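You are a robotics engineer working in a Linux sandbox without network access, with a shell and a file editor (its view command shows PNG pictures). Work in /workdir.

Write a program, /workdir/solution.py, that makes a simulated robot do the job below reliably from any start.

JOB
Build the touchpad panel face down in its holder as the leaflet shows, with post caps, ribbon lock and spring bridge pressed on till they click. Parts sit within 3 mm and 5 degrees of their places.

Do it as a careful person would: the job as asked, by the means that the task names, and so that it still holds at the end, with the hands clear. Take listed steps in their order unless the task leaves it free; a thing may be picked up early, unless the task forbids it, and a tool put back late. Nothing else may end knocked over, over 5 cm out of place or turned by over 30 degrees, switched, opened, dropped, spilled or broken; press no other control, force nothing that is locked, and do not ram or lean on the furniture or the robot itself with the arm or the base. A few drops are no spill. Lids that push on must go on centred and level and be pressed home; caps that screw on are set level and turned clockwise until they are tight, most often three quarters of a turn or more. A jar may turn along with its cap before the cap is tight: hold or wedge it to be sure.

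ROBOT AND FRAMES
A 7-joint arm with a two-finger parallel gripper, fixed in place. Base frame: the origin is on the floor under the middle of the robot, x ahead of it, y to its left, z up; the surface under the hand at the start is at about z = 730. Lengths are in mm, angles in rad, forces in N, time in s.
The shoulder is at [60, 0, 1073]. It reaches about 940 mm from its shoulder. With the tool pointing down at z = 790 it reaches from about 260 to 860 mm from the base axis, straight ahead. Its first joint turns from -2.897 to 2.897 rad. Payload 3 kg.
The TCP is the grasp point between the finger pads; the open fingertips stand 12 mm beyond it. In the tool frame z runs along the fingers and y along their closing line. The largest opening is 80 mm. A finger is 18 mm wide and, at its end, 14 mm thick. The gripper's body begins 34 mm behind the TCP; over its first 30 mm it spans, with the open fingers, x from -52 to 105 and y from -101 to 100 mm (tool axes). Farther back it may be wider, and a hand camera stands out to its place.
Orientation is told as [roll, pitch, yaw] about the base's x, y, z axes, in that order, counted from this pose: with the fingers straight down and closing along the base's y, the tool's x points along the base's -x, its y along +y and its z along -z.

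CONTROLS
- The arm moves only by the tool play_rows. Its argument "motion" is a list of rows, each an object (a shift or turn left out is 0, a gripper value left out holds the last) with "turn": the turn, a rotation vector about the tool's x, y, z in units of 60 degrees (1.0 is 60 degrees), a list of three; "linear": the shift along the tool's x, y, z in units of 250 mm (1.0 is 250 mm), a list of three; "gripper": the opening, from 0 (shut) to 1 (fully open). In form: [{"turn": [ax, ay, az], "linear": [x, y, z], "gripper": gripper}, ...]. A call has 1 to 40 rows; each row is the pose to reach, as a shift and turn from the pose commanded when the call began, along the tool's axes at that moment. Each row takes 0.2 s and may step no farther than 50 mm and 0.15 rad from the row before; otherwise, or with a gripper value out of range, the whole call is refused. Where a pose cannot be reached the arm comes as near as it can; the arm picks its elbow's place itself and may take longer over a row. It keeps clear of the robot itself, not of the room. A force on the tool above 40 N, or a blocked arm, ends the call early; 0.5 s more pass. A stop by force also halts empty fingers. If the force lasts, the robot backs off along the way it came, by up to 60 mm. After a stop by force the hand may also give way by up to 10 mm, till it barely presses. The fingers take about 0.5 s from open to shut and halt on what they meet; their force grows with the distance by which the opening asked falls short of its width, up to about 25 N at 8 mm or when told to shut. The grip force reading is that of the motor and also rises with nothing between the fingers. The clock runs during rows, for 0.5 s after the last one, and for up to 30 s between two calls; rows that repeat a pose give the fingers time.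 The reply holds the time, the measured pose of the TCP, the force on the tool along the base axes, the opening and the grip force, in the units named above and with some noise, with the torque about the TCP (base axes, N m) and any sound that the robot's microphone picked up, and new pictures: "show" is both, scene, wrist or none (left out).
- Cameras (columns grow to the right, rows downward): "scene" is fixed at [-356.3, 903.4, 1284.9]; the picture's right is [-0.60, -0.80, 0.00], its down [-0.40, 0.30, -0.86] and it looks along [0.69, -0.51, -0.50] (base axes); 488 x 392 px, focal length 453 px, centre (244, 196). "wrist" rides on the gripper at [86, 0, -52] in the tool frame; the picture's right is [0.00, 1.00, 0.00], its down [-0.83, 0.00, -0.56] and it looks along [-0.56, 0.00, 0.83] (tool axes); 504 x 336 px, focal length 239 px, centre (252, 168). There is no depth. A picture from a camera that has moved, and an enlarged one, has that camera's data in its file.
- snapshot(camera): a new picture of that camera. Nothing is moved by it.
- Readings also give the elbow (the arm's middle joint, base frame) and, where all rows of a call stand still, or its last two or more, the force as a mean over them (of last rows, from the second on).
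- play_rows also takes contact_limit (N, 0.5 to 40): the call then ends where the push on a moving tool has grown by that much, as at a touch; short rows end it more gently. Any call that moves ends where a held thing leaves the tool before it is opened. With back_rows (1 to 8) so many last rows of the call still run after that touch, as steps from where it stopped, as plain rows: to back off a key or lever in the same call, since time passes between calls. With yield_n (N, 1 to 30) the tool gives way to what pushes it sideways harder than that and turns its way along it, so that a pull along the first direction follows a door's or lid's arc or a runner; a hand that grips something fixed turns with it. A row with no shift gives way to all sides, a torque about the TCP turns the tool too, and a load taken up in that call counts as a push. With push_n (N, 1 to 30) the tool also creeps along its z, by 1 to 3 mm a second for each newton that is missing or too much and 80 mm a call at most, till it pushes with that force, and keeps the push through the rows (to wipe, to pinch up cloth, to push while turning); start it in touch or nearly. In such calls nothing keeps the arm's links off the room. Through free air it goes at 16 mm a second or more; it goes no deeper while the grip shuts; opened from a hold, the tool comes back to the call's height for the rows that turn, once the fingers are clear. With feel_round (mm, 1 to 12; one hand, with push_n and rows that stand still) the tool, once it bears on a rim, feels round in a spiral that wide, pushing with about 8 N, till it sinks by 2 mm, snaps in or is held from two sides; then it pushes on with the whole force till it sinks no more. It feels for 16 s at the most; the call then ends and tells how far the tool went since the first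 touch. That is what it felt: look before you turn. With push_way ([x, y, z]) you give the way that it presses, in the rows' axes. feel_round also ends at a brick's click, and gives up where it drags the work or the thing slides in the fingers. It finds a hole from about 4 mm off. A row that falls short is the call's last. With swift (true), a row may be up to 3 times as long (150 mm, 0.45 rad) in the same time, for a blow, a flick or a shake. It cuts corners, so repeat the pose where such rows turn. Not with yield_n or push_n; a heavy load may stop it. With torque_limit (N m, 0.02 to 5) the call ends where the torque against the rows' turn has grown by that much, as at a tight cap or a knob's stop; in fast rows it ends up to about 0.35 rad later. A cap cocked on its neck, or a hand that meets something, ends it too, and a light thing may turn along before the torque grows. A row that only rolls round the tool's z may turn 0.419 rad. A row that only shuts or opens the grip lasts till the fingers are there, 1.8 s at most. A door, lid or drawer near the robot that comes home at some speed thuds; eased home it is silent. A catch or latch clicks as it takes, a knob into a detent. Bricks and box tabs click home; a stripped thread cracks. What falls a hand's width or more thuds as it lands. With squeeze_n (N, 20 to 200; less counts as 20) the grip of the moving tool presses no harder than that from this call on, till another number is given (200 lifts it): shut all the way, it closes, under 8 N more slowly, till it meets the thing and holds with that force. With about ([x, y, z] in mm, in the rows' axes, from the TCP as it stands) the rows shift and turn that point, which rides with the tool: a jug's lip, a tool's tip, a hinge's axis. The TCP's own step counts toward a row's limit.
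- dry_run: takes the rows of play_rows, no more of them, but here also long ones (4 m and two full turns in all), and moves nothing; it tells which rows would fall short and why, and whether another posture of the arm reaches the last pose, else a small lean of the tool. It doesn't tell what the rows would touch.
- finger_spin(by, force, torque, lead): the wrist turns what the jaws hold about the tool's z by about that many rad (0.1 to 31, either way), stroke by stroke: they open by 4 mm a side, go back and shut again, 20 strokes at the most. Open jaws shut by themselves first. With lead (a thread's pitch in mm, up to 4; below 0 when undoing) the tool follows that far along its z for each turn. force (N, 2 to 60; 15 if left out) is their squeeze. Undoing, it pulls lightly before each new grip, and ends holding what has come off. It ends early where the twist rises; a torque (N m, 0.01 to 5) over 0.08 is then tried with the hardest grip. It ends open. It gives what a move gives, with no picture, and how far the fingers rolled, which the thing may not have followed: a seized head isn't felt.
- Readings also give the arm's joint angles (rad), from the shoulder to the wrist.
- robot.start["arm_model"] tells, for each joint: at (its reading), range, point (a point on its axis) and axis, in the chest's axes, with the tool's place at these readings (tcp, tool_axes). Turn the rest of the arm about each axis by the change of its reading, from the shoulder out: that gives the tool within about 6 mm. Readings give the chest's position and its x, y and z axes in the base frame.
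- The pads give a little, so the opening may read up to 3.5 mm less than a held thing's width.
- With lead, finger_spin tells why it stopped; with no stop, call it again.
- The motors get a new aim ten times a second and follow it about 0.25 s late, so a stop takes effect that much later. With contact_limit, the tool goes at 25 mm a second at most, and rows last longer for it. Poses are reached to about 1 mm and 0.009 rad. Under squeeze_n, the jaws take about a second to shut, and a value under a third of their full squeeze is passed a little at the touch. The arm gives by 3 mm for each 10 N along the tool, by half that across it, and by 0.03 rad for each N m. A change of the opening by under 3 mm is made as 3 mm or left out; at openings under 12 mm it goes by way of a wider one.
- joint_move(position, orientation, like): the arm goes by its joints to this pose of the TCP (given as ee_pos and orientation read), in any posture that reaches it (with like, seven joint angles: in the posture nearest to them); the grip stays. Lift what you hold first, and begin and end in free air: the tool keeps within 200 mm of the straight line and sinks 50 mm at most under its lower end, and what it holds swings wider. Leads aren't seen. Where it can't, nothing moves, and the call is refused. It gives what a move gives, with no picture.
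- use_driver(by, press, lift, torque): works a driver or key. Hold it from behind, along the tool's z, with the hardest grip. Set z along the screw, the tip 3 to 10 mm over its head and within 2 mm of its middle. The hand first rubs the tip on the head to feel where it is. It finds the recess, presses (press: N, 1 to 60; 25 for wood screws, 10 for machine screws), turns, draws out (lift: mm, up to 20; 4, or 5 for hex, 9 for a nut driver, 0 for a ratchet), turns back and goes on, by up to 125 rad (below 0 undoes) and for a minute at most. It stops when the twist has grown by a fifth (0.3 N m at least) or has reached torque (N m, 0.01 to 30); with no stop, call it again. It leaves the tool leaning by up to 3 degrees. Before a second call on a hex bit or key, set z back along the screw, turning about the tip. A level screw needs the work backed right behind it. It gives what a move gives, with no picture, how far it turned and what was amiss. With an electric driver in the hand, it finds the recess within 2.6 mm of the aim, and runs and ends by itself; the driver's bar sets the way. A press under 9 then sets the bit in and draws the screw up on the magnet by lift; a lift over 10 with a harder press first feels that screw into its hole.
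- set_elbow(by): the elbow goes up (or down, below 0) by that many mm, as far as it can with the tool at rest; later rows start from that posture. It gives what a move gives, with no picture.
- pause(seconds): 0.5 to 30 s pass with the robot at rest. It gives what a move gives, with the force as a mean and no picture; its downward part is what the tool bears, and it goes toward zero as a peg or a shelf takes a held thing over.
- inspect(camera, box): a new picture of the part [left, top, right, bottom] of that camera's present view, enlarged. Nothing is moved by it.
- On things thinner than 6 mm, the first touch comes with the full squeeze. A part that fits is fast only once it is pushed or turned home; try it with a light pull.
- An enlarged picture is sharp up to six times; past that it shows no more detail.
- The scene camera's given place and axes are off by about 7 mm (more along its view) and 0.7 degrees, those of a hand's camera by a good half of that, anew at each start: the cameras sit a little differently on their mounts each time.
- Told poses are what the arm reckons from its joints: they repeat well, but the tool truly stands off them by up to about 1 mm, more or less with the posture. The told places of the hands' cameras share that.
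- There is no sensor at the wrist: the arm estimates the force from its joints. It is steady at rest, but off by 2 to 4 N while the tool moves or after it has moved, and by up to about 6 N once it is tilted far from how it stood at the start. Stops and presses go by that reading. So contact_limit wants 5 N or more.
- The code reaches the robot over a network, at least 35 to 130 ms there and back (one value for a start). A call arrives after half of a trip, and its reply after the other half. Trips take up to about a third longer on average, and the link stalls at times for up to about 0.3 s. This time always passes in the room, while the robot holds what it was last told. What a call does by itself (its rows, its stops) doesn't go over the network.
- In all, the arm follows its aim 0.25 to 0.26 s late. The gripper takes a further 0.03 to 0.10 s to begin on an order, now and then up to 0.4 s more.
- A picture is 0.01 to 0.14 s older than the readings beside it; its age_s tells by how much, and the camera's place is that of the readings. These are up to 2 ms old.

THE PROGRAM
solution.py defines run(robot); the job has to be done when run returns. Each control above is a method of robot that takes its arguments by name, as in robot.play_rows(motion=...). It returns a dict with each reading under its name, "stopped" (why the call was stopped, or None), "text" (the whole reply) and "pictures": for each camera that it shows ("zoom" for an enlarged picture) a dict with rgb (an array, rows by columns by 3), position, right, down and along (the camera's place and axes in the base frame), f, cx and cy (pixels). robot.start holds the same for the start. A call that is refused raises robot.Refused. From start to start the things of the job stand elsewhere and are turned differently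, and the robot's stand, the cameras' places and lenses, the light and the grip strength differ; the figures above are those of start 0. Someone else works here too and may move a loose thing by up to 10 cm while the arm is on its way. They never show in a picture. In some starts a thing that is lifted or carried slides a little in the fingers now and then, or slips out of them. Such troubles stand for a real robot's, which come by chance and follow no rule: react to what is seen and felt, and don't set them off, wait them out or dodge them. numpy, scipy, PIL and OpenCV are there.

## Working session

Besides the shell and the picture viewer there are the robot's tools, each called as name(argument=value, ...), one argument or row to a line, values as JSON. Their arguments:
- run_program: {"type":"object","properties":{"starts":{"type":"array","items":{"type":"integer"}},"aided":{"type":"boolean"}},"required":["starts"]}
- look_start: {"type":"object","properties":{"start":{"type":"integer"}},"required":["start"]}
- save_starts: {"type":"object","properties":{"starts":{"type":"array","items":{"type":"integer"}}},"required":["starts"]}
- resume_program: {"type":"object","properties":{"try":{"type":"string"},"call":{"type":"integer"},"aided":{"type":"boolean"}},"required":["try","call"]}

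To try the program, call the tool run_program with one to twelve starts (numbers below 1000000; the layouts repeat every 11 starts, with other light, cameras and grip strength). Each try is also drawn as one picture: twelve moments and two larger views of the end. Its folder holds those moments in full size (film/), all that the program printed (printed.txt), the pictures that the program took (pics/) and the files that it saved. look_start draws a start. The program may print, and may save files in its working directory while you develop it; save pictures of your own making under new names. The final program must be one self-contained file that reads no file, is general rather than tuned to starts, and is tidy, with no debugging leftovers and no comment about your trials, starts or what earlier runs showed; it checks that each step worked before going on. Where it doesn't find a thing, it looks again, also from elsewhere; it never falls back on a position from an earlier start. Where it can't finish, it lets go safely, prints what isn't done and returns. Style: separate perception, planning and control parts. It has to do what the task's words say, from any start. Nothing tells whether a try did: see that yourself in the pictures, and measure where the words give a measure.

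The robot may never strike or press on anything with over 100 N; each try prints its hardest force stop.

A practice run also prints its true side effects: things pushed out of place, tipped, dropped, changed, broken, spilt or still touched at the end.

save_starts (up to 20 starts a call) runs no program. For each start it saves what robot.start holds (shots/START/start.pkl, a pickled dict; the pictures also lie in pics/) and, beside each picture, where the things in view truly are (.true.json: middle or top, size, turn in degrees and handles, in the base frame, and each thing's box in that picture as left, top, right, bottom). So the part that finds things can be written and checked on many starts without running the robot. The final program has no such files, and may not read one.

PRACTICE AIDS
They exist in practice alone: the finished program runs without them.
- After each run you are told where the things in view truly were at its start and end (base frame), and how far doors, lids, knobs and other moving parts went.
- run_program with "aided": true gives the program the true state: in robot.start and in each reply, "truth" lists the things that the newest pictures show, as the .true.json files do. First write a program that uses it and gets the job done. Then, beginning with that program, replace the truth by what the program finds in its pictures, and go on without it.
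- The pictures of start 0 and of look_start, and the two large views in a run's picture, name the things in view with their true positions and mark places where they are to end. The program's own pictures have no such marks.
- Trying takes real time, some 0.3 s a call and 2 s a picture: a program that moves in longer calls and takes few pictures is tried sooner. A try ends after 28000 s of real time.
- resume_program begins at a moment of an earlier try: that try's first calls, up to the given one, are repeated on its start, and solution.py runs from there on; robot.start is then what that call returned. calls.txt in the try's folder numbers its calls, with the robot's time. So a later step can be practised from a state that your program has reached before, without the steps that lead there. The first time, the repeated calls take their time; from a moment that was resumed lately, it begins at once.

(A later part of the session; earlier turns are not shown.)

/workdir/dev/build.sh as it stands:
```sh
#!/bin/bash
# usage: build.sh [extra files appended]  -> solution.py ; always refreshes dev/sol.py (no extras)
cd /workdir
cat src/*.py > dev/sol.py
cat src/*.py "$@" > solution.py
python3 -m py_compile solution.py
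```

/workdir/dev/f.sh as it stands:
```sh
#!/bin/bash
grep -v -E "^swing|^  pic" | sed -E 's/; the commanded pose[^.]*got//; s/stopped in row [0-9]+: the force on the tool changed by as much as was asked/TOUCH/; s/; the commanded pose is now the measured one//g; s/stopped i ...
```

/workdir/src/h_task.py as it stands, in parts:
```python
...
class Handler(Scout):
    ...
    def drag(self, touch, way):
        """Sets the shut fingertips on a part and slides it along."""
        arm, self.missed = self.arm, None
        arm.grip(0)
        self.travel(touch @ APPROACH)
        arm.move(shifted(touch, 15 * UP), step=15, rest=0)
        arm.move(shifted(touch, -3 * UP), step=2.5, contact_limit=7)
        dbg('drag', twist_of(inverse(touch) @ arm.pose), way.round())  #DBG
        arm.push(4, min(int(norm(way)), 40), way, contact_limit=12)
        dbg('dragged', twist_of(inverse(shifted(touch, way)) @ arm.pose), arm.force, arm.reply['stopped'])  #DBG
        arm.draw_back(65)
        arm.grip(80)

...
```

```bash
cd /workdir && cat dev/x_log.py dev/x_drop.py dev/mk_resume.py
```

```text
# ---- dev logging
import pickle as _pk, os as _os, traceback as _tb
np.set_printoptions(precision=3,suppress=True,linewidth=200)
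_n=[0]; _tag=['']; _truth=[None]; _log=[]
def _f(a):
    if isinstance(a,np.ndarray) and a.shape==(6,): return '[%.1f %.1f %.1f|%.3f %.3f %.3f]'%tuple(a)
    return str(a).replace('np.float64','').replace('np.float32','').replace('array','')
def dbg(*a):
    with open('log.txt','a') as f: f.write(' '.join(_f(x) for x in a)+'\n')
def tag(t): _tag[0]=t
def err(item,axes=None):
    c=item.middle[:3,3]; T=[t for t in (_truth[0] or []) if t['name']==item.kind.name]
    if not T: return 'T?'
    t=min(T,key=lambda t:norm(np.array(t['centre'])-c)); d=np.array(t['centre'])-c; d[2]=sum(t['foot_top_z'])/2-c[2]
    dy=wrap(np.radians(t['yaw'])-yaw_of(item.pose))
    if item.kind.turns==2: dy=wrap(2*dy)/2
    if axes is not None: d=d@axes[:3,:3]
    return 'T(%.1f %.1f %.1f yaw %.0f tilt %s)'%(*d,np.degrees(dy) if item.kind.turns else 0,t.get('tilt'))
def _extra(r):
    return ' '.join(l for l in r['text'].split('\n')[1:] if l.split(':')[0] not in ('time_s','ee_pos','orientation','wrist_force','moment','opening','grasp_force','joint angles','elbow','chest position','chest axes','mean force','truth') and not l.startswith('joints allow'))[:260]
def say(A,w,goal):
    r=A.arm.reply; dbg(w,r['time_s'],twist_of(inverse(goal)@A.arm.pose@A.hold.pose),'F',r['wrist_force'],r['opening'],r['stopped'] or '',_extra(r))
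class _Spy:
    def __init__(s,robot,arm): s._r=robot; s._a=arm
    def __getattr__(s,k):
        v=getattr(s._r,k)
        if k not in('snapshot','inspect'): return v
        def f(**kw):
            r=v(**kw); a=s._a; _os.makedirs('d',exist_ok=True); _truth[0]=r.get('truth')
            raw=dict(list(r['pictures'].values())[0])
            _pk.dump(dict(pic=raw,tool=a.pose,opening=a.opening,mount=a.mount,truth=r.get('truth'),tag=_tag[0],q=a.joints,t=a.reply['time_s']),open('d/%03d.pkl'%_n[0],'wb'))
            dbg('  pic',_n[0],_tag[0]); _n[0]+=1
            return r
        return f
_init=Arm.__init__
def _i(self,robot): _init(self,robot); self.robot=_Spy(robot,self)
Arm.__init__=_i
def finish(A):
    tag('end'); A.arm.look(); dbg('END',A.arm.reply['time_s'])
_run=run
def run(robot):
    try: _run(robot)
    except Exception: dbg('CRASH',_tb.format_exc()); print('CRASH',_tb.format_exc()[-300:])

# ---- dev experiment: let parts go in mid-carry, to try the recovery
_carry=Assembler.carry; _done=set(); _rng=[]
def _c(A,goal):
    arm,w,kind=A.arm,A.world,A.hold.kind; n=len(A.steps)
    if not _rng: _rng.append(np.random.default_rng(int(abs(arm.mount[0,3])*1e5)%100000))
    rng=_rng[0]
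    if n in _done or rng.random()>(0.5 if kind.falls else 0.25): _done.add(n); return _carry(A,goal)
    _done.add(n)
    level=12+max([w.frame[2,3]+34]+[i.pose[2,3]+i.kind.height for i in w.built])
    arm.shift((level-w.table_z)*UP,step=15); A.check_hold()
    end=shifted(goal,(level-goal[2,3])*UP)@inverse(A.hold.pose); u=rng.uniform(.15,.9); d=unit(end[:3,3]-arm.pose[:3,3])
    at=shifted(end,(1-u)*(arm.pose[:3,3]-end[:3,3])); v=rng.uniform(10,40)*min(1,(1.1-u)*4)
    try: A.travel(shifted(at,-3*v*d))
    except NoWay: return _carry(A,goal)
    o=arm.opening; rows=[]
    for k in range(1,7):
        c=inverse(arm.pose)@shifted(arm.pose,min(k,5)*v*d); rows.append(dict(linear=(c[:3,3]/250).tolist(),gripper=0 if k<3 else min(1,(o+8)/80)))
    arm.note(arm.robot.play_rows(motion=rows)); arm.grip(0); dbg('INJECT',kind.name,round(u,2),round(v*5))
    A.check_hold(); _carry(A,goal)
Assembler.carry=_c
"""usage: mk_resume.py RUN LOGLINE-TIME [stop_after_steps]: writes dev/x_resume.py, to go on from the call that ended at that robot time"""
from u import *
run,t=sys.argv[1],float(sys.argv[2]); stop=int(sys.argv[3]) if len(sys.argv)>3 else 99
L=open(f'/workdir/runs/{run}/log.txt').read().split('\n')
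steps=[l for l in L if l.startswith('STEP') and float(l.split()[-1])<=t]; n=len(steps)-1
P=pics(run,'survey'); m=P[0].d['mount']; F=frame_of(run); F=level_pose(*F[:3,3],yaw_of(F))
o=[p for p in pics(run,'cal')][0]; table=table_tone(pic(run,o.i-1,m),F)
l=[l for l in L if l.startswith('leaflet')][0]; v=logvec(l); a=re.findall(r'\[ *([-\d.]+) +([-\d.]+) *\]',l)
drop=None; now=0
for l in L:
    mm=re.match(r'(swing|take) ([\d.]+)',l)
    if mm: now=float(mm.group(2))
    if l.startswith('DROPPED') and now<=t: drop=[float(x) for x in re.findall(r'\[([^\]]*)\]',l)[-1].split()]
st=ld('/workdir/shots/0/start.pkl')
open('/workdir/dev/x_resume.py','w').write(f'''

class _P:
    def __init__(s,r):
        s._r=r; s.start=dict(r.start); s.start.setdefault('arm_model',{st['arm_model']!r}); s.start['pictures']=r.snapshot(camera='wrist')['pictures']
    def __getattr__(s,k): return getattr(s._r,k)
def _bear(A):
    A.arm.mount=np.array({m.tolist()!r}); W=A.world=World(np.array({F.tolist()!r}),{tuple(float(x) for x in table)!r})
    W.leaflet=W.bench@pose({v[:3].tolist()!r},{v[3:].tolist()!r}); W.seen_low,W.seen_high=np.array({[float(x) for x in a[-2]]!r}),np.array({[float(x) for x in a[-1]]!r})
    W.built=[Item(k,W.frame@pose(s)) for k,s in STEPS[:{n}]]; A.steps=A.steps[{n}:{n}+{stop}]; A.planner=Planner(A.kinematics,W,A.arm.mount)
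    dbg('mount', twist_of(A.arm.mount), 'frame', twist_of(W.frame))
    A.free_hand(W.frame); _sv(A,[k for k,_ in STEPS[{n}+1:]]); A.stray=Item(A.steps[0][0],W.frame@pose({drop!r})); A.skip=True
_sv=Scout.survey
def _sv2(A,kinds):
    if A.__dict__.pop('skip',False): return
    _sv(A,kinds)
Scout.get_bearings=_bear; Scout.survey=_sv2
_run2=run
def run(robot): _run2(_P(robot))
''')
calls=[l.split() for l in open(f'/workdir/runs/{run}/calls.txt')]
print('step',n,STEPS[n][0].name,'call',[c for c in calls if float(c[1])<=t][-3:])
```

```bash
cd /workdir && sed -i 's/arm.push(4, min(int(norm(way)), 40), way, contact_limit=12)/arm.push(6, min(int(norm(way)), 40), way, contact_limit=20)/' src/h_task.py && dev/build.sh dev/x_log.py && tail -3 solution.py
```

```text
def run(robot):
    try: _run(robot)
    except Exception: dbg('CRASH',_tb.format_exc()); print('CRASH',_tb.format_exc()[-300:])
```

run_program(
  starts=[69,70,71,72,73,74,75,76,77,78,79],
  aided=true,
)

```text
start 69: the program ran to its end; ended at 604 s after 441 calls; force stops 0; side effects: none; picture: runs/026_start69/film.png
truly, at the start (base frame, mm): display lens middle [35.0, 533.0, 737.0], turned 175.0 degrees; touchpad middle [618.0, 279.0, 745.0], turned -52.0 degrees; backing plate middle [259.0, 791.0, 736.0], turned 61.0 degrees; circuit board middle [179.0, 594.0, 742.0], turned 130.0 degrees; grey spacer middle [325.0, 297.0, 738.0], turned -162.0 degrees; grey spacer middle [357.0, 732.0, 738.0], turned 72.0 degrees; grey spacer middle [309.0, 391.0, 738.0], turned -51.0 degrees; grey spacer middle [347.0, 327.0, 738.0], turned 116.0 degrees; door button middle [695.0, 104.0, 742.0], turned -131.0 degrees; button spring middle [729.0, 217.0, 738.0], turned 92.0 degrees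; post cap middle [521.0, 484.0, 736.0], turned 104.0 degrees; post cap middle [445.0, 138.0, 736.0], turned 138.0 degrees; post cap middle [455.0, 573.0, 736.0], turned -37.0 degrees; post cap middle [449.0, 243.0, 736.0], turned -129.0 degrees; ribbon lock middle [262.0, 316.0, 737.0], turned 126.0 degrees; spring bridge middle [555.0, 222.0, 743.0], turned 46.0 degrees
truly, at the end (base frame, mm): display lens middle [352.0, 502.0, 743.0], turned 135.0 degrees; backing plate middle [395.0, 460.0, 750.0], turned -45.0 degrees; circuit board middle [395.0, 458.0, 773.0], turned -45.0 degrees; grey spacer middle [486.0, 430.0, 753.0], turned -164.0 degrees; grey spacer middle [425.0, 369.0, 753.0], turned 70.0 degrees; grey spacer middle [304.0, 489.0, 753.0], turned -66.0 degrees; grey spacer middle [365.0, 550.0, 753.0], turned -156.0 degrees; door button middle [490.0, 364.0, 748.0], turned -45.0 degrees; button spring middle [490.0, 365.0, 759.0], turned 122.0 degrees; post cap middle [304.0, 488.0, 770.0], turned 111.0 degrees; post cap middle [485.0, 429.0, 770.0], turned 168.0 degrees; post cap middle [365.0, 549.0, 770.0], turned -8.0 degrees; post cap middle [424.0, 368.0, 770.0], turned -111.0 degrees; ribbon lock middle [439.0, 415.0, 770.0], turned 136.0 degrees; spring bridge middle [490.0, 364.0, 765.0], turned 135.0 degrees; panel frame middle [420.0, 433.0, 753.0], turned -45.0 degrees
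Trouble: the grey spacer could not be gripped.
Trouble: the door button slipped out of the fingers.
The touchpad panel is built.

start 70: the program ran to its end; ended at 648 s after 439 calls; force stops 0; side effects: none; picture: runs/026_start70/film.png
truly, at the start (base frame, mm): display lens middle [82.0, 639.0, 737.0], turned -140.0 degrees; touchpad middle [790.0, 368.0, 745.0], turned 46.0 degrees; backing plate middle [322.0, 819.0, 736.0], turned 70.0 degrees; circuit board middle [257.0, 525.0, 742.0], turned -121.0 degrees; grey spacer middle [664.0, 499.0, 738.0], turned -90.0 degrees; grey spacer middle [411.0, 695.0, 738.0], turned 91.0 degrees; grey spacer middle [402.0, 436.0, 738.0], turned 145.0 degrees; grey spacer middle [422.0, 379.0, 738.0], turned 175.0 degrees; door button middle [549.0, 209.0, 742.0], turned -142.0 degrees; button spring middle [664.0, 350.0, 738.0], turned -117.0 degrees; post cap middle [675.0, 261.0, 736.0], turned -158.0 degrees; post cap middle [600.0, 245.0, 736.0], turned -114.0 degrees; post cap middle [515.0, 637.0, 736.0], turned -47.0 degrees; post cap middle [769.0, 450.0, 736.0], turned 112.0 degrees; ribbon lock middle [442.0, 255.0, 737.0], turned -150.0 degrees; spring bridge middle [769.0, 217.0, 743.0], turned 25.0 degrees
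truly, at the end (base frame, mm): display lens middle [458.0, 537.0, 743.0], turned 135.0 degrees; backing plate middle [501.0, 496.0, 750.0], turned -45.0 degrees; circuit board middle [501.0, 496.0, 773.0], turned -45.0 degrees; grey spacer middle [592.0, 466.0, 753.0], turned -90.0 degrees; grey spacer middle [531.0, 405.0, 753.0], turned 71.0 degrees; grey spacer middle [411.0, 526.0, 753.0], turned 146.0 degrees; grey spacer middle [471.0, 586.0, 753.0], turned -96.0 degrees; door button middle [596.0, 400.0, 748.0], turned -46.0 degrees; button spring middle [597.0, 400.0, 759.0], turned -42.0 degrees; post cap middle [531.0, 405.0, 770.0], turned -145.0 degrees; post cap middle [471.0, 586.0, 770.0], turned -104.0 degrees; post cap middle [410.0, 525.0, 770.0], turned -30.0 degrees; post cap middle [591.0, 466.0, 770.0], turned 156.0 degrees; ribbon lock middle [545.0, 452.0, 770.0], turned 133.0 degrees; spring bridge middle [596.0, 400.0, 765.0], turned 135.0 degrees; panel frame middle [526.0, 470.0, 753.0], turned -45.0 degrees
The touchpad panel is built.

start 71: the program ran to its end; ended at 549 s after 403 calls; force stops 1, the hardest at 40 N; side effects: none; picture: runs/026_start71/film.png
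truly, at the start (base frame, mm): display lens middle [389.0, 677.0, 737.0], turned -50.0 degrees; touchpad middle [689.0, 320.0, 745.0], turned -25.0 degrees; backing plate middle [305.0, 829.0, 736.0], turned 90.0 degrees; circuit board middle [202.0, 552.0, 742.0], turned -28.0 degrees; grey spacer middle [360.0, 420.0, 738.0], turned 22.0 degrees; grey spacer middle [401.0, 372.0, 738.0], turned 110.0 degrees; grey spacer middle [623.0, 258.0, 738.0], turned -140.0 degrees; grey spacer middle [497.0, 306.0, 738.0], turned 125.0 degrees; door button middle [824.0, 219.0, 742.0], turned 114.0 degrees; button spring middle [671.0, 145.0, 738.0], turned 97.0 degrees; post cap middle [553.0, 308.0, 736.0], turned -105.0 degrees; post cap middle [437.0, 422.0, 736.0], turned 27.0 degrees; post cap middle [510.0, 616.0, 736.0], turned -39.0 degrees; post cap middle [326.0, 388.0, 736.0], turned -11.0 degrees; ribbon lock middle [605.0, 541.0, 737.0], turned -156.0 degrees; spring bridge middle [547.0, 223.0, 743.0], turned -124.0 degrees
truly, at the end (base frame, mm): display lens middle [423.0, 572.0, 743.0], turned -45.0 degrees; backing plate middle [466.0, 531.0, 750.0], turned -45.0 degrees; circuit board middle [466.0, 530.0, 773.0], turned -45.0 degrees; grey spacer middle [375.0, 560.0, 753.0], turned 8.0 degrees; grey spacer middle [436.0, 621.0, 753.0], turned -158.0 degrees; grey spacer middle [556.0, 501.0, 753.0], turned -123.0 degrees; grey spacer middle [496.0, 440.0, 753.0], turned 141.0 degrees; door button middle [561.0, 435.0, 748.0], turned 135.0 degrees; button spring middle [561.0, 436.0, 759.0], turned 127.0 degrees; post cap middle [496.0, 440.0, 770.0], turned -119.0 degrees; post cap middle [375.0, 559.0, 770.0], turned 25.0 degrees; post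 cap middle [556.0, 501.0, 770.0], turned -27.0 degrees; post cap middle [435.0, 620.0, 770.0], turned -24.0 degrees; ribbon lock middle [510.0, 486.0, 770.0], turned 135.0 degrees; spring bridge middle [561.0, 435.0, 765.0], turned -45.0 degrees; panel frame middle [491.0, 505.0, 753.0], turned -45.0 degrees
The touchpad panel is built.

start 72: the program ran to its end; ended at 833 s after 521 calls; force stops 0; side effects: none; picture: runs/026_start72/film.png
truly, at the start (base frame, mm): display lens middle [333.0, 573.0, 737.0], turned -5.0 degrees; touchpad middle [641.0, 178.0, 745.0], turned -132.0 degrees; backing plate middle [238.0, 684.0, 736.0], turned 69.0 degrees; circuit board middle [80.0, 473.0, 742.0], turned 125.0 degrees; grey spacer middle [406.0, 532.0, 738.0], turned -61.0 degrees; grey spacer middle [182.0, 349.0, 738.0], turned -89.0 degrees; grey spacer middle [280.0, 228.0, 738.0], turned 75.0 degrees; grey spacer middle [324.0, 248.0, 738.0], turned 26.0 degrees; door button middle [528.0, 197.0, 742.0], turned 128.0 degrees; button spring middle [778.0, 58.0, 738.0], turned 172.0 degrees; post cap middle [502.0, -23.0, 736.0], turned 32.0 degrees; post cap middle [555.0, -12.0, 736.0], turned -20.0 degrees; post cap middle [320.0, 311.0, 736.0], turned -157.0 degrees; post cap middle [482.0, 36.0, 736.0], turned 27.0 degrees; ribbon lock middle [822.0, 294.0, 737.0], turned 123.0 degrees; spring bridge middle [731.0, 0.0, 743.0], turned 92.0 degrees
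truly, at the end (base frame, mm): backing plate middle [395.0, 390.0, 750.0], turned -45.0 degrees; circuit board middle [395.0, 389.0, 773.0], turned -45.0 degrees; grey spacer middle [304.0, 419.0, 753.0], turned -74.0 degrees; door button middle [528.0, 197.0, 742.0], turned 128.0 degrees; button spring middle [778.0, 58.0, 738.0], turned 172.0 degrees; post cap middle [425.0, 299.0, 770.0], turned 76.0 degrees; post cap middle [486.0, 359.0, 770.0], turned 23.0 degrees; post cap middle [305.0, 419.0, 770.0], turned -158.0 degrees; post cap middle [366.0, 480.0, 770.0], turned 69.0 degrees; ribbon lock middle [775.0, 235.0, 737.0], turned 54.0 degrees; spring bridge middle [731.0, 0.0, 743.0], turned 92.0 degrees; lead carton middle [968.0, 346.0, 760.0], turned -40.0 degrees; leaflet middle [664.0, 498.0, 863.0], turned -40.0 degrees; panel frame middle [421.0, 364.0, 753.0], turned -45.0 degrees
Trouble: there is no clear way.
Trouble: there is no clear way.
Trouble: there is no clear way.
Trouble: there is no clear way.
Trouble: there is no clear way.
Trouble: there is no clear way.
Trouble: there is no clear way.
Trouble: there is no clear way.
Stopped: the ribbon lock could not be fitted. Not fitted: ribbon lock, door button, button spring, spring bridge.

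start 73: the program ran to its end; ended at 603 s after 420 calls; force stops 0; side effects: none; picture: runs/026_start73/film.png
truly, at the start (base frame, mm): display lens middle [116.0, 657.0, 737.0], turned 57.0 degrees; touchpad middle [650.0, 213.0, 745.0], turned -144.0 degrees; backing plate middle [318.0, 804.0, 736.0], turned -17.0 degrees; circuit board middle [233.0, 570.0, 742.0], turned 53.0 degrees; grey spacer middle [117.0, 585.0, 738.0], turned -66.0 degrees; grey spacer middle [581.0, 643.0, 738.0], turned 50.0 degrees; grey spacer middle [436.0, 398.0, 738.0], turned -152.0 degrees; grey spacer middle [504.0, 649.0, 738.0], turned 9.0 degrees; door button middle [594.0, 309.0, 742.0], turned 124.0 degrees; button spring middle [286.0, 478.0, 738.0], turned 100.0 degrees; post cap middle [390.0, 370.0, 736.0], turned -137.0 degrees; post cap middle [639.0, 531.0, 736.0], turned 67.0 degrees; post cap middle [757.0, 208.0, 736.0], turned -155.0 degrees; post cap middle [746.0, 496.0, 736.0], turned -124.0 degrees; ribbon lock middle [378.0, 321.0, 737.0], turned 8.0 degrees; spring bridge middle [752.0, 91.0, 743.0], turned -158.0 degrees
truly, at the end (base frame, mm): backing plate middle [465.0, 531.0, 750.0], turned -45.0 degrees; circuit board middle [466.0, 531.0, 773.0], turned -45.0 degrees; grey spacer middle [496.0, 440.0, 753.0], turned -111.0 degrees; grey spacer middle [556.0, 502.0, 753.0], turned 52.0 degrees; grey spacer middle [375.0, 560.0, 753.0], turned -6.0 degrees; door button middle [561.0, 436.0, 748.0], turned 135.0 degrees; button spring middle [562.0, 436.0, 759.0], turned 86.0 degrees; post cap middle [435.0, 622.0, 770.0], turned -137.0 degrees; post cap middle [375.0, 561.0, 770.0], turned 67.0 degrees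; post cap middle [495.0, 441.0, 770.0], turned -124.0 degrees; post cap middle [556.0, 502.0, 770.0], turned -108.0 degrees; ribbon lock middle [510.0, 487.0, 770.0], turned -45.0 degrees; spring bridge middle [561.0, 436.0, 765.0], turned -45.0 degrees; panel frame middle [491.0, 506.0, 753.0], turned -45.0 degrees; leaflet middle [660.0, 791.0, 863.0], turned -47.0 degrees
The touchpad panel is built.

start 74: the program ran to its end; ended at 750 s after 510 calls; force stops 0; side effects: none; picture: runs/026_start74/film.png
truly, at the start (base frame, mm): display lens middle [462.0, 497.0, 737.0], turned 158.0 degrees; touchpad middle [648.0, -140.0, 745.0], turned 161.0 degrees; backing plate middle [663.0, 396.0, 736.0], turned -170.0 degrees; circuit board middle [483.0, 345.0, 742.0], turned -86.0 degrees; grey spacer middle [455.0, -118.0, 738.0], turned -112.0 degrees; grey spacer middle [476.0, -178.0, 738.0], turned -133.0 degrees; grey spacer middle [439.0, 113.0, 738.0], turned 57.0 degrees; grey spacer middle [482.0, -6.0, 738.0], turned 120.0 degrees; door button middle [543.0, -130.0, 742.0], turned 170.0 degrees; button spring middle [777.0, 44.0, 738.0], turned -52.0 degrees; post cap middle [525.0, 15.0, 736.0], turned 66.0 degrees; post cap middle [545.0, 101.0, 736.0], turned -120.0 degrees; post cap middle [776.0, 133.0, 736.0], turned -79.0 degrees; ribbon lock middle [508.0, 152.0, 737.0], turned 172.0 degrees; spring bridge middle [637.0, -268.0, 743.0], turned -71.0 degrees; panel frame middle [654.0, 110.0, 753.0], turned -90.0 degrees
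truly, at the end (base frame, mm): display lens middle [655.0, 206.0, 743.0], turned 90.0 degrees; backing plate middle [655.0, 146.0, 750.0], turned -90.0 degrees; circuit board middle [655.0, 145.0, 773.0], turned -90.0 degrees; grey spacer middle [698.0, 61.0, 753.0], turned -98.0 degrees; grey spacer middle [612.0, 231.0, 753.0], turned 2.0 degrees; grey spacer middle [698.0, 230.0, 753.0], turned 132.0 degrees; grey spacer middle [612.0, 61.0, 753.0], turned 117.0 degrees; door button middle [655.0, 11.0, 748.0], turned -90.0 degrees; button spring middle [656.0, 12.0, 759.0], turned -68.0 degrees; post cap middle [612.0, 60.0, 770.0], turned 67.0 degrees; post cap middle [698.0, 60.0, 770.0], turned 114.0 degrees; post cap middle [612.0, 230.0, 770.0], turned -135.0 degrees; post cap middle [698.0, 230.0, 770.0], turned -95.0 degrees; ribbon lock middle [655.0, 83.0, 770.0], turned 90.0 degrees; spring bridge middle [655.0, 10.0, 765.0], turned -90.0 degrees; panel frame middle [655.0, 109.0, 753.0], turned -90.0 degrees
Trouble: the grey spacer is not where it was.
Trouble: the grey spacer cannot be reached.
The touchpad panel is built.

start 75: the program ran to its end; ended at 525 s after 389 calls; force stops 0; side effects: none; picture: runs/026_start75/film.png
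truly, at the start (base frame, mm): display lens middle [11.0, 614.0, 737.0], turned -17.0 degrees; touchpad middle [672.0, 293.0, 745.0], turned 163.0 degrees; backing plate middle [257.0, 766.0, 736.0], turned 51.0 degrees; circuit board middle [164.0, 562.0, 742.0], turned 141.0 degrees; grey spacer middle [114.0, 481.0, 738.0], turned 175.0 degrees; grey spacer middle [417.0, 229.0, 738.0], turned -21.0 degrees; grey spacer middle [133.0, 429.0, 738.0], turned 105.0 degrees; grey spacer middle [571.0, 209.0, 738.0], turned -120.0 degrees; door button middle [559.0, 473.0, 742.0], turned 97.0 degrees; button spring middle [344.0, 217.0, 738.0], turned 120.0 degrees; post cap middle [382.0, 310.0, 736.0], turned 127.0 degrees; post cap middle [236.0, 381.0, 736.0], turned -178.0 degrees; post cap middle [571.0, 127.0, 736.0], turned 58.0 degrees; ribbon lock middle [526.0, 92.0, 737.0], turned -1.0 degrees; spring bridge middle [718.0, 101.0, 743.0], turned -166.0 degrees; blue plug middle [-14.0, 711.0, 736.0], turned -45.0 degrees
truly, at the end (base frame, mm): display lens middle [353.0, 502.0, 743.0], turned -45.0 degrees; backing plate middle [395.0, 460.0, 750.0], turned -45.0 degrees; circuit board middle [396.0, 459.0, 773.0], turned -45.0 degrees; grey spacer middle [425.0, 369.0, 753.0], turned 114.0 degrees; grey spacer middle [304.0, 489.0, 753.0], turned -6.0 degrees; grey spacer middle [366.0, 550.0, 753.0], turned 157.0 degrees; grey spacer middle [486.0, 429.0, 753.0], turned -89.0 degrees; door button middle [491.0, 363.0, 748.0], turned 135.0 degrees; button spring middle [491.0, 362.0, 759.0], turned 136.0 degrees; post cap middle [425.0, 368.0, 770.0], turned -4.0 degrees; post cap middle [304.0, 489.0, 770.0], turned 125.0 degrees; post cap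 middle [365.0, 549.0, 770.0], turned 158.0 degrees; post cap middle [485.0, 429.0, 770.0], turned 88.0 degrees; ribbon lock middle [440.0, 415.0, 770.0], turned -44.0 degrees; spring bridge middle [490.0, 364.0, 765.0], turned -45.0 degrees; panel frame middle [420.0, 434.0, 753.0], turned -45.0 degrees
Trouble: the grey spacer could not be gripped.
The touchpad panel is built.

start 76: the program ran to its end; ended at 602 s after 398 calls; force stops 0; side effects: none; picture: runs/026_start76/film.png
truly, at the start (base frame, mm): display lens middle [-13.0, 567.0, 737.0], turned -116.0 degrees; touchpad middle [568.0, 212.0, 745.0], turned -128.0 degrees; backing plate middle [327.0, 717.0, 736.0], turned 5.0 degrees; circuit board middle [195.0, 532.0, 742.0], turned 123.0 degrees; grey spacer middle [493.0, 529.0, 738.0], turned 150.0 degrees; grey spacer middle [268.0, 374.0, 738.0], turned -92.0 degrees; grey spacer middle [351.0, 269.0, 738.0], turned 103.0 degrees; grey spacer middle [549.0, 469.0, 738.0], turned -67.0 degrees; door button middle [744.0, 140.0, 742.0], turned -130.0 degrees; post cap middle [443.0, 566.0, 736.0], turned -97.0 degrees; post cap middle [386.0, 250.0, 736.0], turned -96.0 degrees; post cap middle [579.0, 73.0, 736.0], turned 7.0 degrees; post cap middle [604.0, 422.0, 736.0], turned -101.0 degrees; ribbon lock middle [672.0, 264.0, 737.0], turned -109.0 degrees; spring bridge middle [644.0, 38.0, 743.0], turned -81.0 degrees; blue lead middle [70.0, 756.0, 733.0]
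truly, at the end (base frame, mm): backing plate middle [429.0, 424.0, 750.0], turned -45.0 degrees; circuit board middle [430.0, 424.0, 773.0], turned -45.0 degrees; grey spacer middle [520.0, 395.0, 753.0], turned 149.0 degrees; grey spacer middle [460.0, 334.0, 753.0], turned -66.0 degrees; door button middle [525.0, 329.0, 748.0], turned -45.0 degrees; button spring middle [524.0, 329.0, 759.0], turned 61.0 degrees; post cap middle [399.0, 515.0, 770.0], turned -65.0 degrees; post cap middle [520.0, 395.0, 770.0], turned 81.0 degrees; post cap middle [460.0, 334.0, 770.0], turned -101.0 degrees; ribbon lock middle [474.0, 381.0, 770.0], turned -44.0 degrees; spring bridge middle [525.0, 329.0, 765.0], turned -45.0 degrees; panel frame middle [455.0, 399.0, 753.0], turned -45.0 degrees; leaflet middle [700.0, 515.0, 863.0], turned -44.0 degrees
The touchpad panel is built.

start 77: the program ran to its end; ended at 409 s after 246 calls; force stops 0; side effects: none; picture: runs/026_start77/film.png
truly, at the start (base frame, mm): display lens middle [241.0, 592.0, 737.0], turned 75.0 degrees; touchpad middle [641.0, 350.0, 745.0], turned -137.0 degrees; backing plate middle [283.0, 810.0, 736.0], turned -48.0 degrees; circuit board middle [96.0, 582.0, 742.0], turned 134.0 degrees; grey spacer middle [234.0, 349.0, 738.0], turned 11.0 degrees; grey spacer middle [174.0, 639.0, 738.0], turned 27.0 degrees; grey spacer middle [533.0, 219.0, 738.0], turned -106.0 degrees; grey spacer middle [178.0, 465.0, 738.0], turned -37.0 degrees; door button middle [730.0, 271.0, 742.0], turned -16.0 degrees; button spring middle [379.0, 309.0, 738.0], turned 77.0 degrees; post cap middle [625.0, 245.0, 736.0], turned -14.0 degrees; post cap middle [537.0, 120.0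, 736.0], turned -29.0 degrees; post cap middle [276.0, 414.0, 736.0], turned -27.0 degrees; post cap middle [331.0, 239.0, 736.0], turned 96.0 degrees; ribbon lock middle [275.0, 327.0, 737.0], turned -74.0 degrees; spring bridge middle [652.0, 155.0, 743.0], turned -136.0 degrees
truly, at the end (base frame, mm): display lens middle [353.0, 503.0, 743.0], turned 135.0 degrees; touchpad middle [406.0, 450.0, 752.0], turned -45.0 degrees; backing plate middle [284.0, 812.0, 736.0], turned -48.0 degrees; circuit board middle [96.0, 582.0, 742.0], turned 134.0 degrees; grey spacer middle [234.0, 349.0, 738.0], turned 11.0 degrees; grey spacer middle [174.0, 639.0, 738.0], turned 27.0 degrees; grey spacer middle [178.0, 465.0, 738.0], turned -37.0 degrees; door button middle [730.0, 271.0, 742.0], turned -16.0 degrees; post cap middle [276.0, 414.0, 736.0], turned -27.0 degrees; post cap middle [331.0, 239.0, 736.0], turned 96.0 degrees; ribbon lock middle [275.0, 327.0, 737.0], turned -74.0 degrees; spring bridge middle [652.0, 155.0, 743.0], turned -136.0 degrees; beeper carton middle [438.0, 954.0, 747.0], turned -53.0 degrees; relay carton middle [363.0, 1042.0, 755.0], turned -42.0 degrees; blue lead middle [35.0, 791.0, 733.0]; blue plug middle [-14.0, 711.0, 736.0], turned -45.0 degrees
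Trouble: the backing plate could not be gripped.
Trouble: the backing plate could not be gripped.
Trouble: the backing plate could not be gripped.
Trouble: the backing plate could not be gripped.
Trouble: the backing plate could not be gripped.
Trouble: the backing plate could not be gripped.
Trouble: the backing plate could not be gripped.
Trouble: the backing plate could not be gripped.
Stopped: the backing plate could not be fitted. Not fitted: backing plate, grey spacer, grey spacer, grey spacer, grey spacer, circuit board, post cap, post cap, post cap, post cap, ribbon lock, door button, button spring, spring bridge.

start 78: the program ran to its end; ended at 528 s after 385 calls; force stops 0; side effects: none; picture: runs/026_start78/film.png
truly, at the start (base frame, mm): display lens middle [214.0, 591.0, 737.0], turned 73.0 degrees; touchpad middle [709.0, 273.0, 745.0], turned 166.0 degrees; backing plate middle [301.0, 727.0, 736.0], turned 83.0 degrees; circuit board middle [249.0, 387.0, 742.0], turned -60.0 degrees; grey spacer middle [424.0, 122.0, 738.0], turned 34.0 degrees; grey spacer middle [286.0, 510.0, 738.0], turned -55.0 degrees; grey spacer middle [600.0, 474.0, 738.0], turned 86.0 degrees; grey spacer middle [457.0, 194.0, 738.0], turned -81.0 degrees; door button middle [832.0, 178.0, 742.0], turned 145.0 degrees; button spring middle [781.0, -10.0, 738.0], turned -99.0 degrees; post cap middle [363.0, 259.0, 736.0], turned 156.0 degrees; post cap middle [634.0, -60.0, 736.0], turned -157.0 degrees; post cap middle [444.0, 252.0, 736.0], turned 24.0 degrees; post cap middle [556.0, 418.0, 736.0], turned 138.0 degrees; ribbon lock middle [689.0, 22.0, 737.0], turned -45.0 degrees; spring bridge middle [608.0, 163.0, 743.0], turned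 93.0 degrees
truly, at the end (base frame, mm): display lens middle [422.0, 431.0, 743.0], turned -45.0 degrees; backing plate middle [465.0, 390.0, 750.0], turned -45.0 degrees; circuit board middle [466.0, 389.0, 773.0], turned -45.0 degrees; grey spacer middle [556.0, 360.0, 753.0], turned 66.0 degrees; grey spacer middle [435.0, 479.0, 753.0], turned 23.0 degrees; grey spacer middle [375.0, 418.0, 753.0], turned 85.0 degrees; grey spacer middle [496.0, 299.0, 753.0], turned -66.0 degrees; door button middle [561.0, 294.0, 748.0], turned 135.0 degrees; button spring middle [562.0, 293.0, 759.0], turned -23.0 degrees; post cap middle [435.0, 479.0, 770.0], turned 156.0 degrees; post cap middle [495.0, 299.0, 770.0], turned -112.0 degrees; post cap middle [374.0, 418.0, 770.0], turned 40.0 degrees; post cap middle [556.0, 360.0, 770.0], turned 112.0 degrees; ribbon lock middle [510.0, 345.0, 770.0], turned -45.0 degrees; spring bridge middle [561.0, 294.0, 765.0], turned 135.0 degrees; panel frame middle [491.0, 364.0, 753.0], turned -45.0 degrees
The touchpad panel is built.

start 79: the program ran to its end; ended at 507 s after 376 calls; force stops 0; side effects: none; picture: runs/026_start79/film.png
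truly, at the start (base frame, mm): display lens middle [550.0, 605.0, 737.0], turned -160.0 degrees; touchpad middle [739.0, -159.0, 745.0], turned 172.0 degrees; backing plate middle [691.0, 537.0, 736.0], turned -175.0 degrees; circuit board middle [477.0, 422.0, 742.0], turned 107.0 degrees; grey spacer middle [460.0, 551.0, 738.0], turned -138.0 degrees; grey spacer middle [469.0, 42.0, 738.0], turned 122.0 degrees; grey spacer middle [460.0, -85.0, 738.0], turned -66.0 degrees; grey spacer middle [630.0, 410.0, 738.0], turned 153.0 degrees; door button middle [666.0, -33.0, 742.0], turned -68.0 degrees; post cap middle [537.0, -87.0, 736.0], turned 42.0 degrees; post cap middle [571.0, -117.0, 736.0], turned -95.0 degrees; post cap middle [601.0, -217.0, 736.0], turned -52.0 degrees; post cap middle [484.0, -16.0, 736.0], turned -154.0 degrees; ribbon lock middle [611.0, -103.0, 737.0], turned -179.0 degrees; spring bridge middle [387.0, -85.0, 743.0], turned 8.0 degrees; panel frame middle [604.0, 160.0, 753.0], turned -90.0 degrees
truly, at the end (base frame, mm): display lens middle [603.0, 256.0, 743.0], turned 90.0 degrees; backing plate middle [604.0, 196.0, 750.0], turned -90.0 degrees; circuit board middle [604.0, 196.0, 773.0], turned -90.0 degrees; grey spacer middle [561.0, 111.0, 753.0], turned 147.0 degrees; grey spacer middle [561.0, 281.0, 753.0], turned -149.0 degrees; grey spacer middle [647.0, 111.0, 753.0], turned -51.0 degrees; grey spacer middle [647.0, 281.0, 753.0], turned -174.0 degrees; door button middle [604.0, 62.0, 748.0], turned -90.0 degrees; button spring middle [604.0, 62.0, 759.0], turned -2.0 degrees; post cap middle [646.0, 281.0, 770.0], turned 58.0 degrees; post cap middle [561.0, 111.0, 770.0], turned -79.0 degrees; post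 cap middle [647.0, 111.0, 770.0], turned -36.0 degrees; post cap middle [560.0, 281.0, 770.0], turned -153.0 degrees; ribbon lock middle [604.0, 134.0, 770.0], turned -89.0 degrees; spring bridge middle [604.0, 61.0, 765.0], turned 91.0 degrees; panel frame middle [604.0, 160.0, 753.0], turned -90.0 degrees
Trouble: the display lens slipped out of the fingers.
The touchpad panel is built.
```

```bash
cd /workdir && awk '/STEP ribbon/{p=1} p' runs/026_start72/log.txt | dev/f.sh | head -60; echo ------; awk '/STEP backing/{p=1} p' runs/026_start77/log.txt | dev/f.sh | head -30
```

```text
STEP ribbon lock 26, 0, 27 374.4
fetch ribbon lock [4.58, 0.4, 0.0, 0.18, 0.0, 0.0, 12.0], 5.8 [333. 234.   0.]
again ribbon lock 16 [0.8, 0.69, [0.84, 0.89, 0.87, 1.  , 1.  , 4.64], 0.8, 0.69, [0.84, 0.89, 0.87, 1.  , 1.  , 4.64]]
examined ribbon lock [-0.8 -0.3 0.0|0.000 0.000 0.014] True T-0.2 1.2 1.3 yaw -0 tilt 0
soft 37.5 [ 0.4  0.8 -1.1] 
take 407.7 [-0.2 -0.5 -2.5|-0.006 0.001 0.003] 37.3 32.3 None
set down [-0.5 -0.5 -1.7|0.003 -0.001 0.001] [340. 160.  -6.] 0.0
fetch ribbon lock  [340. 160.   0.]
again ribbon lock 16 [3.3, 0.86, [0.86, 1.  , 1.  , 1.  , 1.  , 3.86], 3.6, 0.83, [0.83, 1.  , 1.  , 1.  , 1.  , 3.86]]
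examined ribbon lock [2.8 1.9 0.0|0.000 0.000 0.041] True T0.6 0.9 1.3 yaw -0 tilt 0
soft 19.6 [ 0.2 -0.3 -0.6] 
take 438.2 [0.3 0.3 0.6|-0.000 0.002 0.003] 19.3 33.3 None
held [0.9 -0.2 0.4|-0.004 0.006 -0.003] 1.0 71 T0.4 0.8 -1.1 yaw -0 tilt 0
FAIL there is no clear way
set down [0.1 0.3 -0.3|0.002 -0.002 0.000] [340. 160.  -6.] 0.0
combed [[340.0, 159.0, 1.0], 0.0, 0.9]
identified [340. 160.   1.] 0.0 0.87 0.96, 251, 0.99, 1.0, 49.0 T0.1 1.3 1.4 yaw -0 tilt 0
recover [3.14, -0.1, 0.0, 0.0, 0.0, 0.0, 12.0], 1.0 False
fetch ribbon lock  [340. 160.   0.]
again ribbon lock 16 [0.6, 0.9, [0.9 , 1.  , 1.  , 1.  , 1.  , 4.56], 0.6, 0.8, [0.8 , 1.  , 1.  , 1.  , 1.  , 4.56]]
examined ribbon lock [-0.0 0.6 0.0|0.000 0.000 -0.002] True T0.6 0.9 1.3 yaw -0 tilt 0
soft 19.6 [ 0.   0.  -0.1] 
take 487.4 [-0.0 -0.4 -0.7|-0.001 0.002 -0.005] 19.3 32.8 None
held [0.4 -0.2 0.1|0.005 0.001 -0.004] 1.0 70 T-0.6 0.6 -1.2 yaw -0 tilt 0
FAIL there is no clear way
set down [0.3 -0.5 0.1|-0.002 -0.000 -0.001] [340. 160.  -6.] 0.0
combed [[341.0, 158.0, 1.0], 0.0, 0.9]
identified [340. 159.   1.] 0.0 0.87 0.96, 251, 0.98, 1.0, 49.4 T0.6 0.5 1.5 yaw -1 tilt 0
recover [3.14, -0.1, 0.0, 0.0, 0.0, 0.0, 12.0], 1.0 False
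fetch ribbon lock  [340. 159.   0.]
again ribbon lock 16 [0.6, 0.87, [0.87, 1.  , 1.  , 1.  , 1.  , 4.56], 0.4, 0.81, [0.81, 1.  , 1.  , 1.  , 1.  , 4.56]]
examined ribbon lock [0.2 0.3 0.0|0.000 0.000 -0.003] True T0.7 0.1 1.3 yaw -0 tilt 0
soft 19.3 [0.1 0.  0. ] 
take 537.0 [0.8 0.2 -0.2|0.002 0.000 0.003] 19.1 32.9 None
held [0.4 -0.3 0.3|-0.001 -0.001 0.002] 0.99 69 T-0.5 0.4 -1.3 yaw -0 tilt 0
FAIL there is no clear way
set down [0.4 -0.0 -0.1|0.002 -0.000 0.002] [340. 160.  -6.] 0.0
combed [[341.0, 159.0, 1.0], 0.0, 0.9]
identified [340. 159.   1.] 0.0 0.86 0.95, 251, 0.99, 1.0, 49.5 T0.0 1.1 1.4 yaw -0 tilt 0
recover [3.14, -0.1, 0.0, 0.0, 0.0, 0.0, 12.0], 1.0 False
fetch ribbon lock  [340. 159.   0.]
again ribbon lock 16 [0.6, 0.79, [0.79, 1.  , 1.  , 1.  , 1.  , 4.56], 0.6, 0.78, [0.79, 1.  , 1.  , 1.  , 1.  , 4.56]]
examined ribbon lock [-0.0 0.6 0.0|0.000 0.000 -0.006] True T0.5 0.7 1.3 yaw 0 tilt 0
soft 19.6 [-1.  -1.4  0.3] 
take 585.6 [0.2 0.1 0.0|0.002 0.000 0.003] 19.3 33.6 None
held [0.8 -0.1 -0.0|0.001 -0.004 -0.005] 1.0 71 T-0.2 0.6 -1.2 yaw -0 tilt 0
FAIL there is no clear way
set down [0.4 -1.3 -0.2|0.001 -0.002 -0.002] [340. 160.  -6.] 0.0
combed [[341.0, 158.0, 1.0], 0.0, 0.9]
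identified [340. 158.   1.] 0.0 0.87 0.97, 251, 0.98, 1.0, 49.3 T-0.0 0.8 1.6 yaw -0 tilt 0
recover [3.14, -0.1, 0.0, 0.0, 0.0, 0.0, 12.0], 1.0 False
fetch ribbon lock  [340. 158.   0.]
again ribbon lock 16 [0.2, 0.78, [0.79, 1.  , 1.  , 1.  , 1.  , 4.57], 0.2, 0.77, [0.78, 1.  , 1.  , 1.  , 1.  , 4.57]]
examined ribbon lock [-0.0 0.2 0.0|0.000 0.000 -0.002] True T0.2 0.7 1.3 yaw -0 tilt 0
soft 19.6 [-0.1  0.   0. ] 
take 636.0 [0.2 -0.1 0.7|-0.000 -0.001 -0.002] 19.3 33.3 None
held [0.7 -0.2 0.0|0.002 0.000 -0.003] 1.0 70 T-0.3 -0.0 -1.3 yaw -0 tilt 0
FAIL there is no clear way
set down [0.3 -0.3 0.2|0.000 -0.001 0.001] [340. 160.  -6.] 0.0
combed [[341.0, 158.0, 1.0], 0.0, 0.9]
------
STEP backing plate -36, 0, 7 129.9
fetch backing plate [0.0, 0.3, 12.0, 0.06, 0.0, 0.0, 12.0], 2.7 [-363.  170.    0.]
again backing plate 130 [0.2, 0.83, [0.98, 0.93, 0.96, 0.83, 1.  , 1.28], 0.2, 0.83, [0.98, 0.93, 0.96, 0.83, 1.  , 1.28], 0.2, 0.83, [0.98, 0.93, 0.96, 0.83, 1.  , 1.28], 0.2, 0.83, [0.98, 
examined backing plate [-0.0 0.3 0.0|0.000 0.000 -0.001] True T0.0 -1.7 0.3 yaw -0 tilt 0
take 139.8 [-1.3 -0.8 -3.8|-0.004 -0.000 -0.004] 64.0 0.2 None
FAIL the backing plate could not be gripped
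fetch backing plate [0.0, 0.3, 12.0, 0.06, 0.0, 0.0, 12.0], 2.7 [-363.  170.    0.]
again backing plate 130 [0.4, 0.82, [0.96, 0.92, 0.97, 0.83, 1.  , 1.29], 0.4, 0.82, [0.96, 0.92, 0.96, 0.83, 1.  , 1.29], 0.4, 0.81, [0.96, 0.92, 0.96, 0.83, 1.  , 1.29], 0.3, 0.81, [0.96, 
examined backing plate [0.0 0.1 0.0|0.000 0.000 0.001] True T-0.0 -1.7 0.3 yaw -0 tilt 0
take 153.5 [1.2 -0.4 -4.6|-0.004 0.000 0.001] 64.0 0.8 TOUCH
FAIL the backing plate could not be gripped
leaflet [74.4 203.7 0.0|0.000 0.000 -0.079] [-805.86  -249.318] [543.93  424.716]
stock backing plate [[-364.0, 170.0], 0.86]
stock circuit board [[-335.0, -125.0], 0.76]
stock door button [[335.0, 105.0], 0.87]
stock spring bridge [[361.0, -33.0], 0.8]
stock ribbon lock [[-26.0, -176.0], 0.7, [-549.0, -103.0], 0.31]
stock post cap [[-89.0, -116.0], 0.73, [279.0, 11.0], 0.71, [305.0, -140.0], 0.68, [75.0, -201.0], 0.58]
stock grey spacer [[-194.0, -149.0], 0.74, [-71.0, -192.0], 0.69, [-318.0, -29.0], 0.7, [58.0, -118.0], 0.65, [233.0, -71.0], 0.67, [-591.0, -121.0], 0.3]
fetch backing plate [0.0, 0.3, 3.0, 0.12, 0.0, 0.0, 12.0], 2.7 [-364.  170.    0.]
again backing plate 130 [0.8, 0.81, [0.96, 0.92, 0.96, 0.83, 1.  , 1.28], 0.8, 0.81, [0.96, 0.92, 0.96, 0.83, 1.  , 1.28], 0.8, 0.81, [0.96, 0.92, 0.96, 0.83, 1.  , 1.28], 0.9, 0.81, [0.96, 
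examined backing plate [0.5 0.1 0.0|0.000 0.000 -0.001] True T-0.2 -0.8 0.3 yaw -0 tilt 0
take 195.5 [0.1 -0.8 -4.4|-0.010 0.004 -0.001] 46.2 0.9 TOUCH
FAIL the backing plate could not be gripped
leaflet [74.6 204.1 0.0|0.000 0.000 -0.078] [-805.86  -249.318] [543.93  424.716]
stock backing plate [[-364.0, 171.0], 0.84]
stock circuit board [[-335.0, -124.0], 0.76]
stock door button [[335.0, 104.0], 0.87]
stock spring bridge [[361.0, -33.0], 0.82]
stock ribbon lock [[-27.0, -178.0], 0.91]
```

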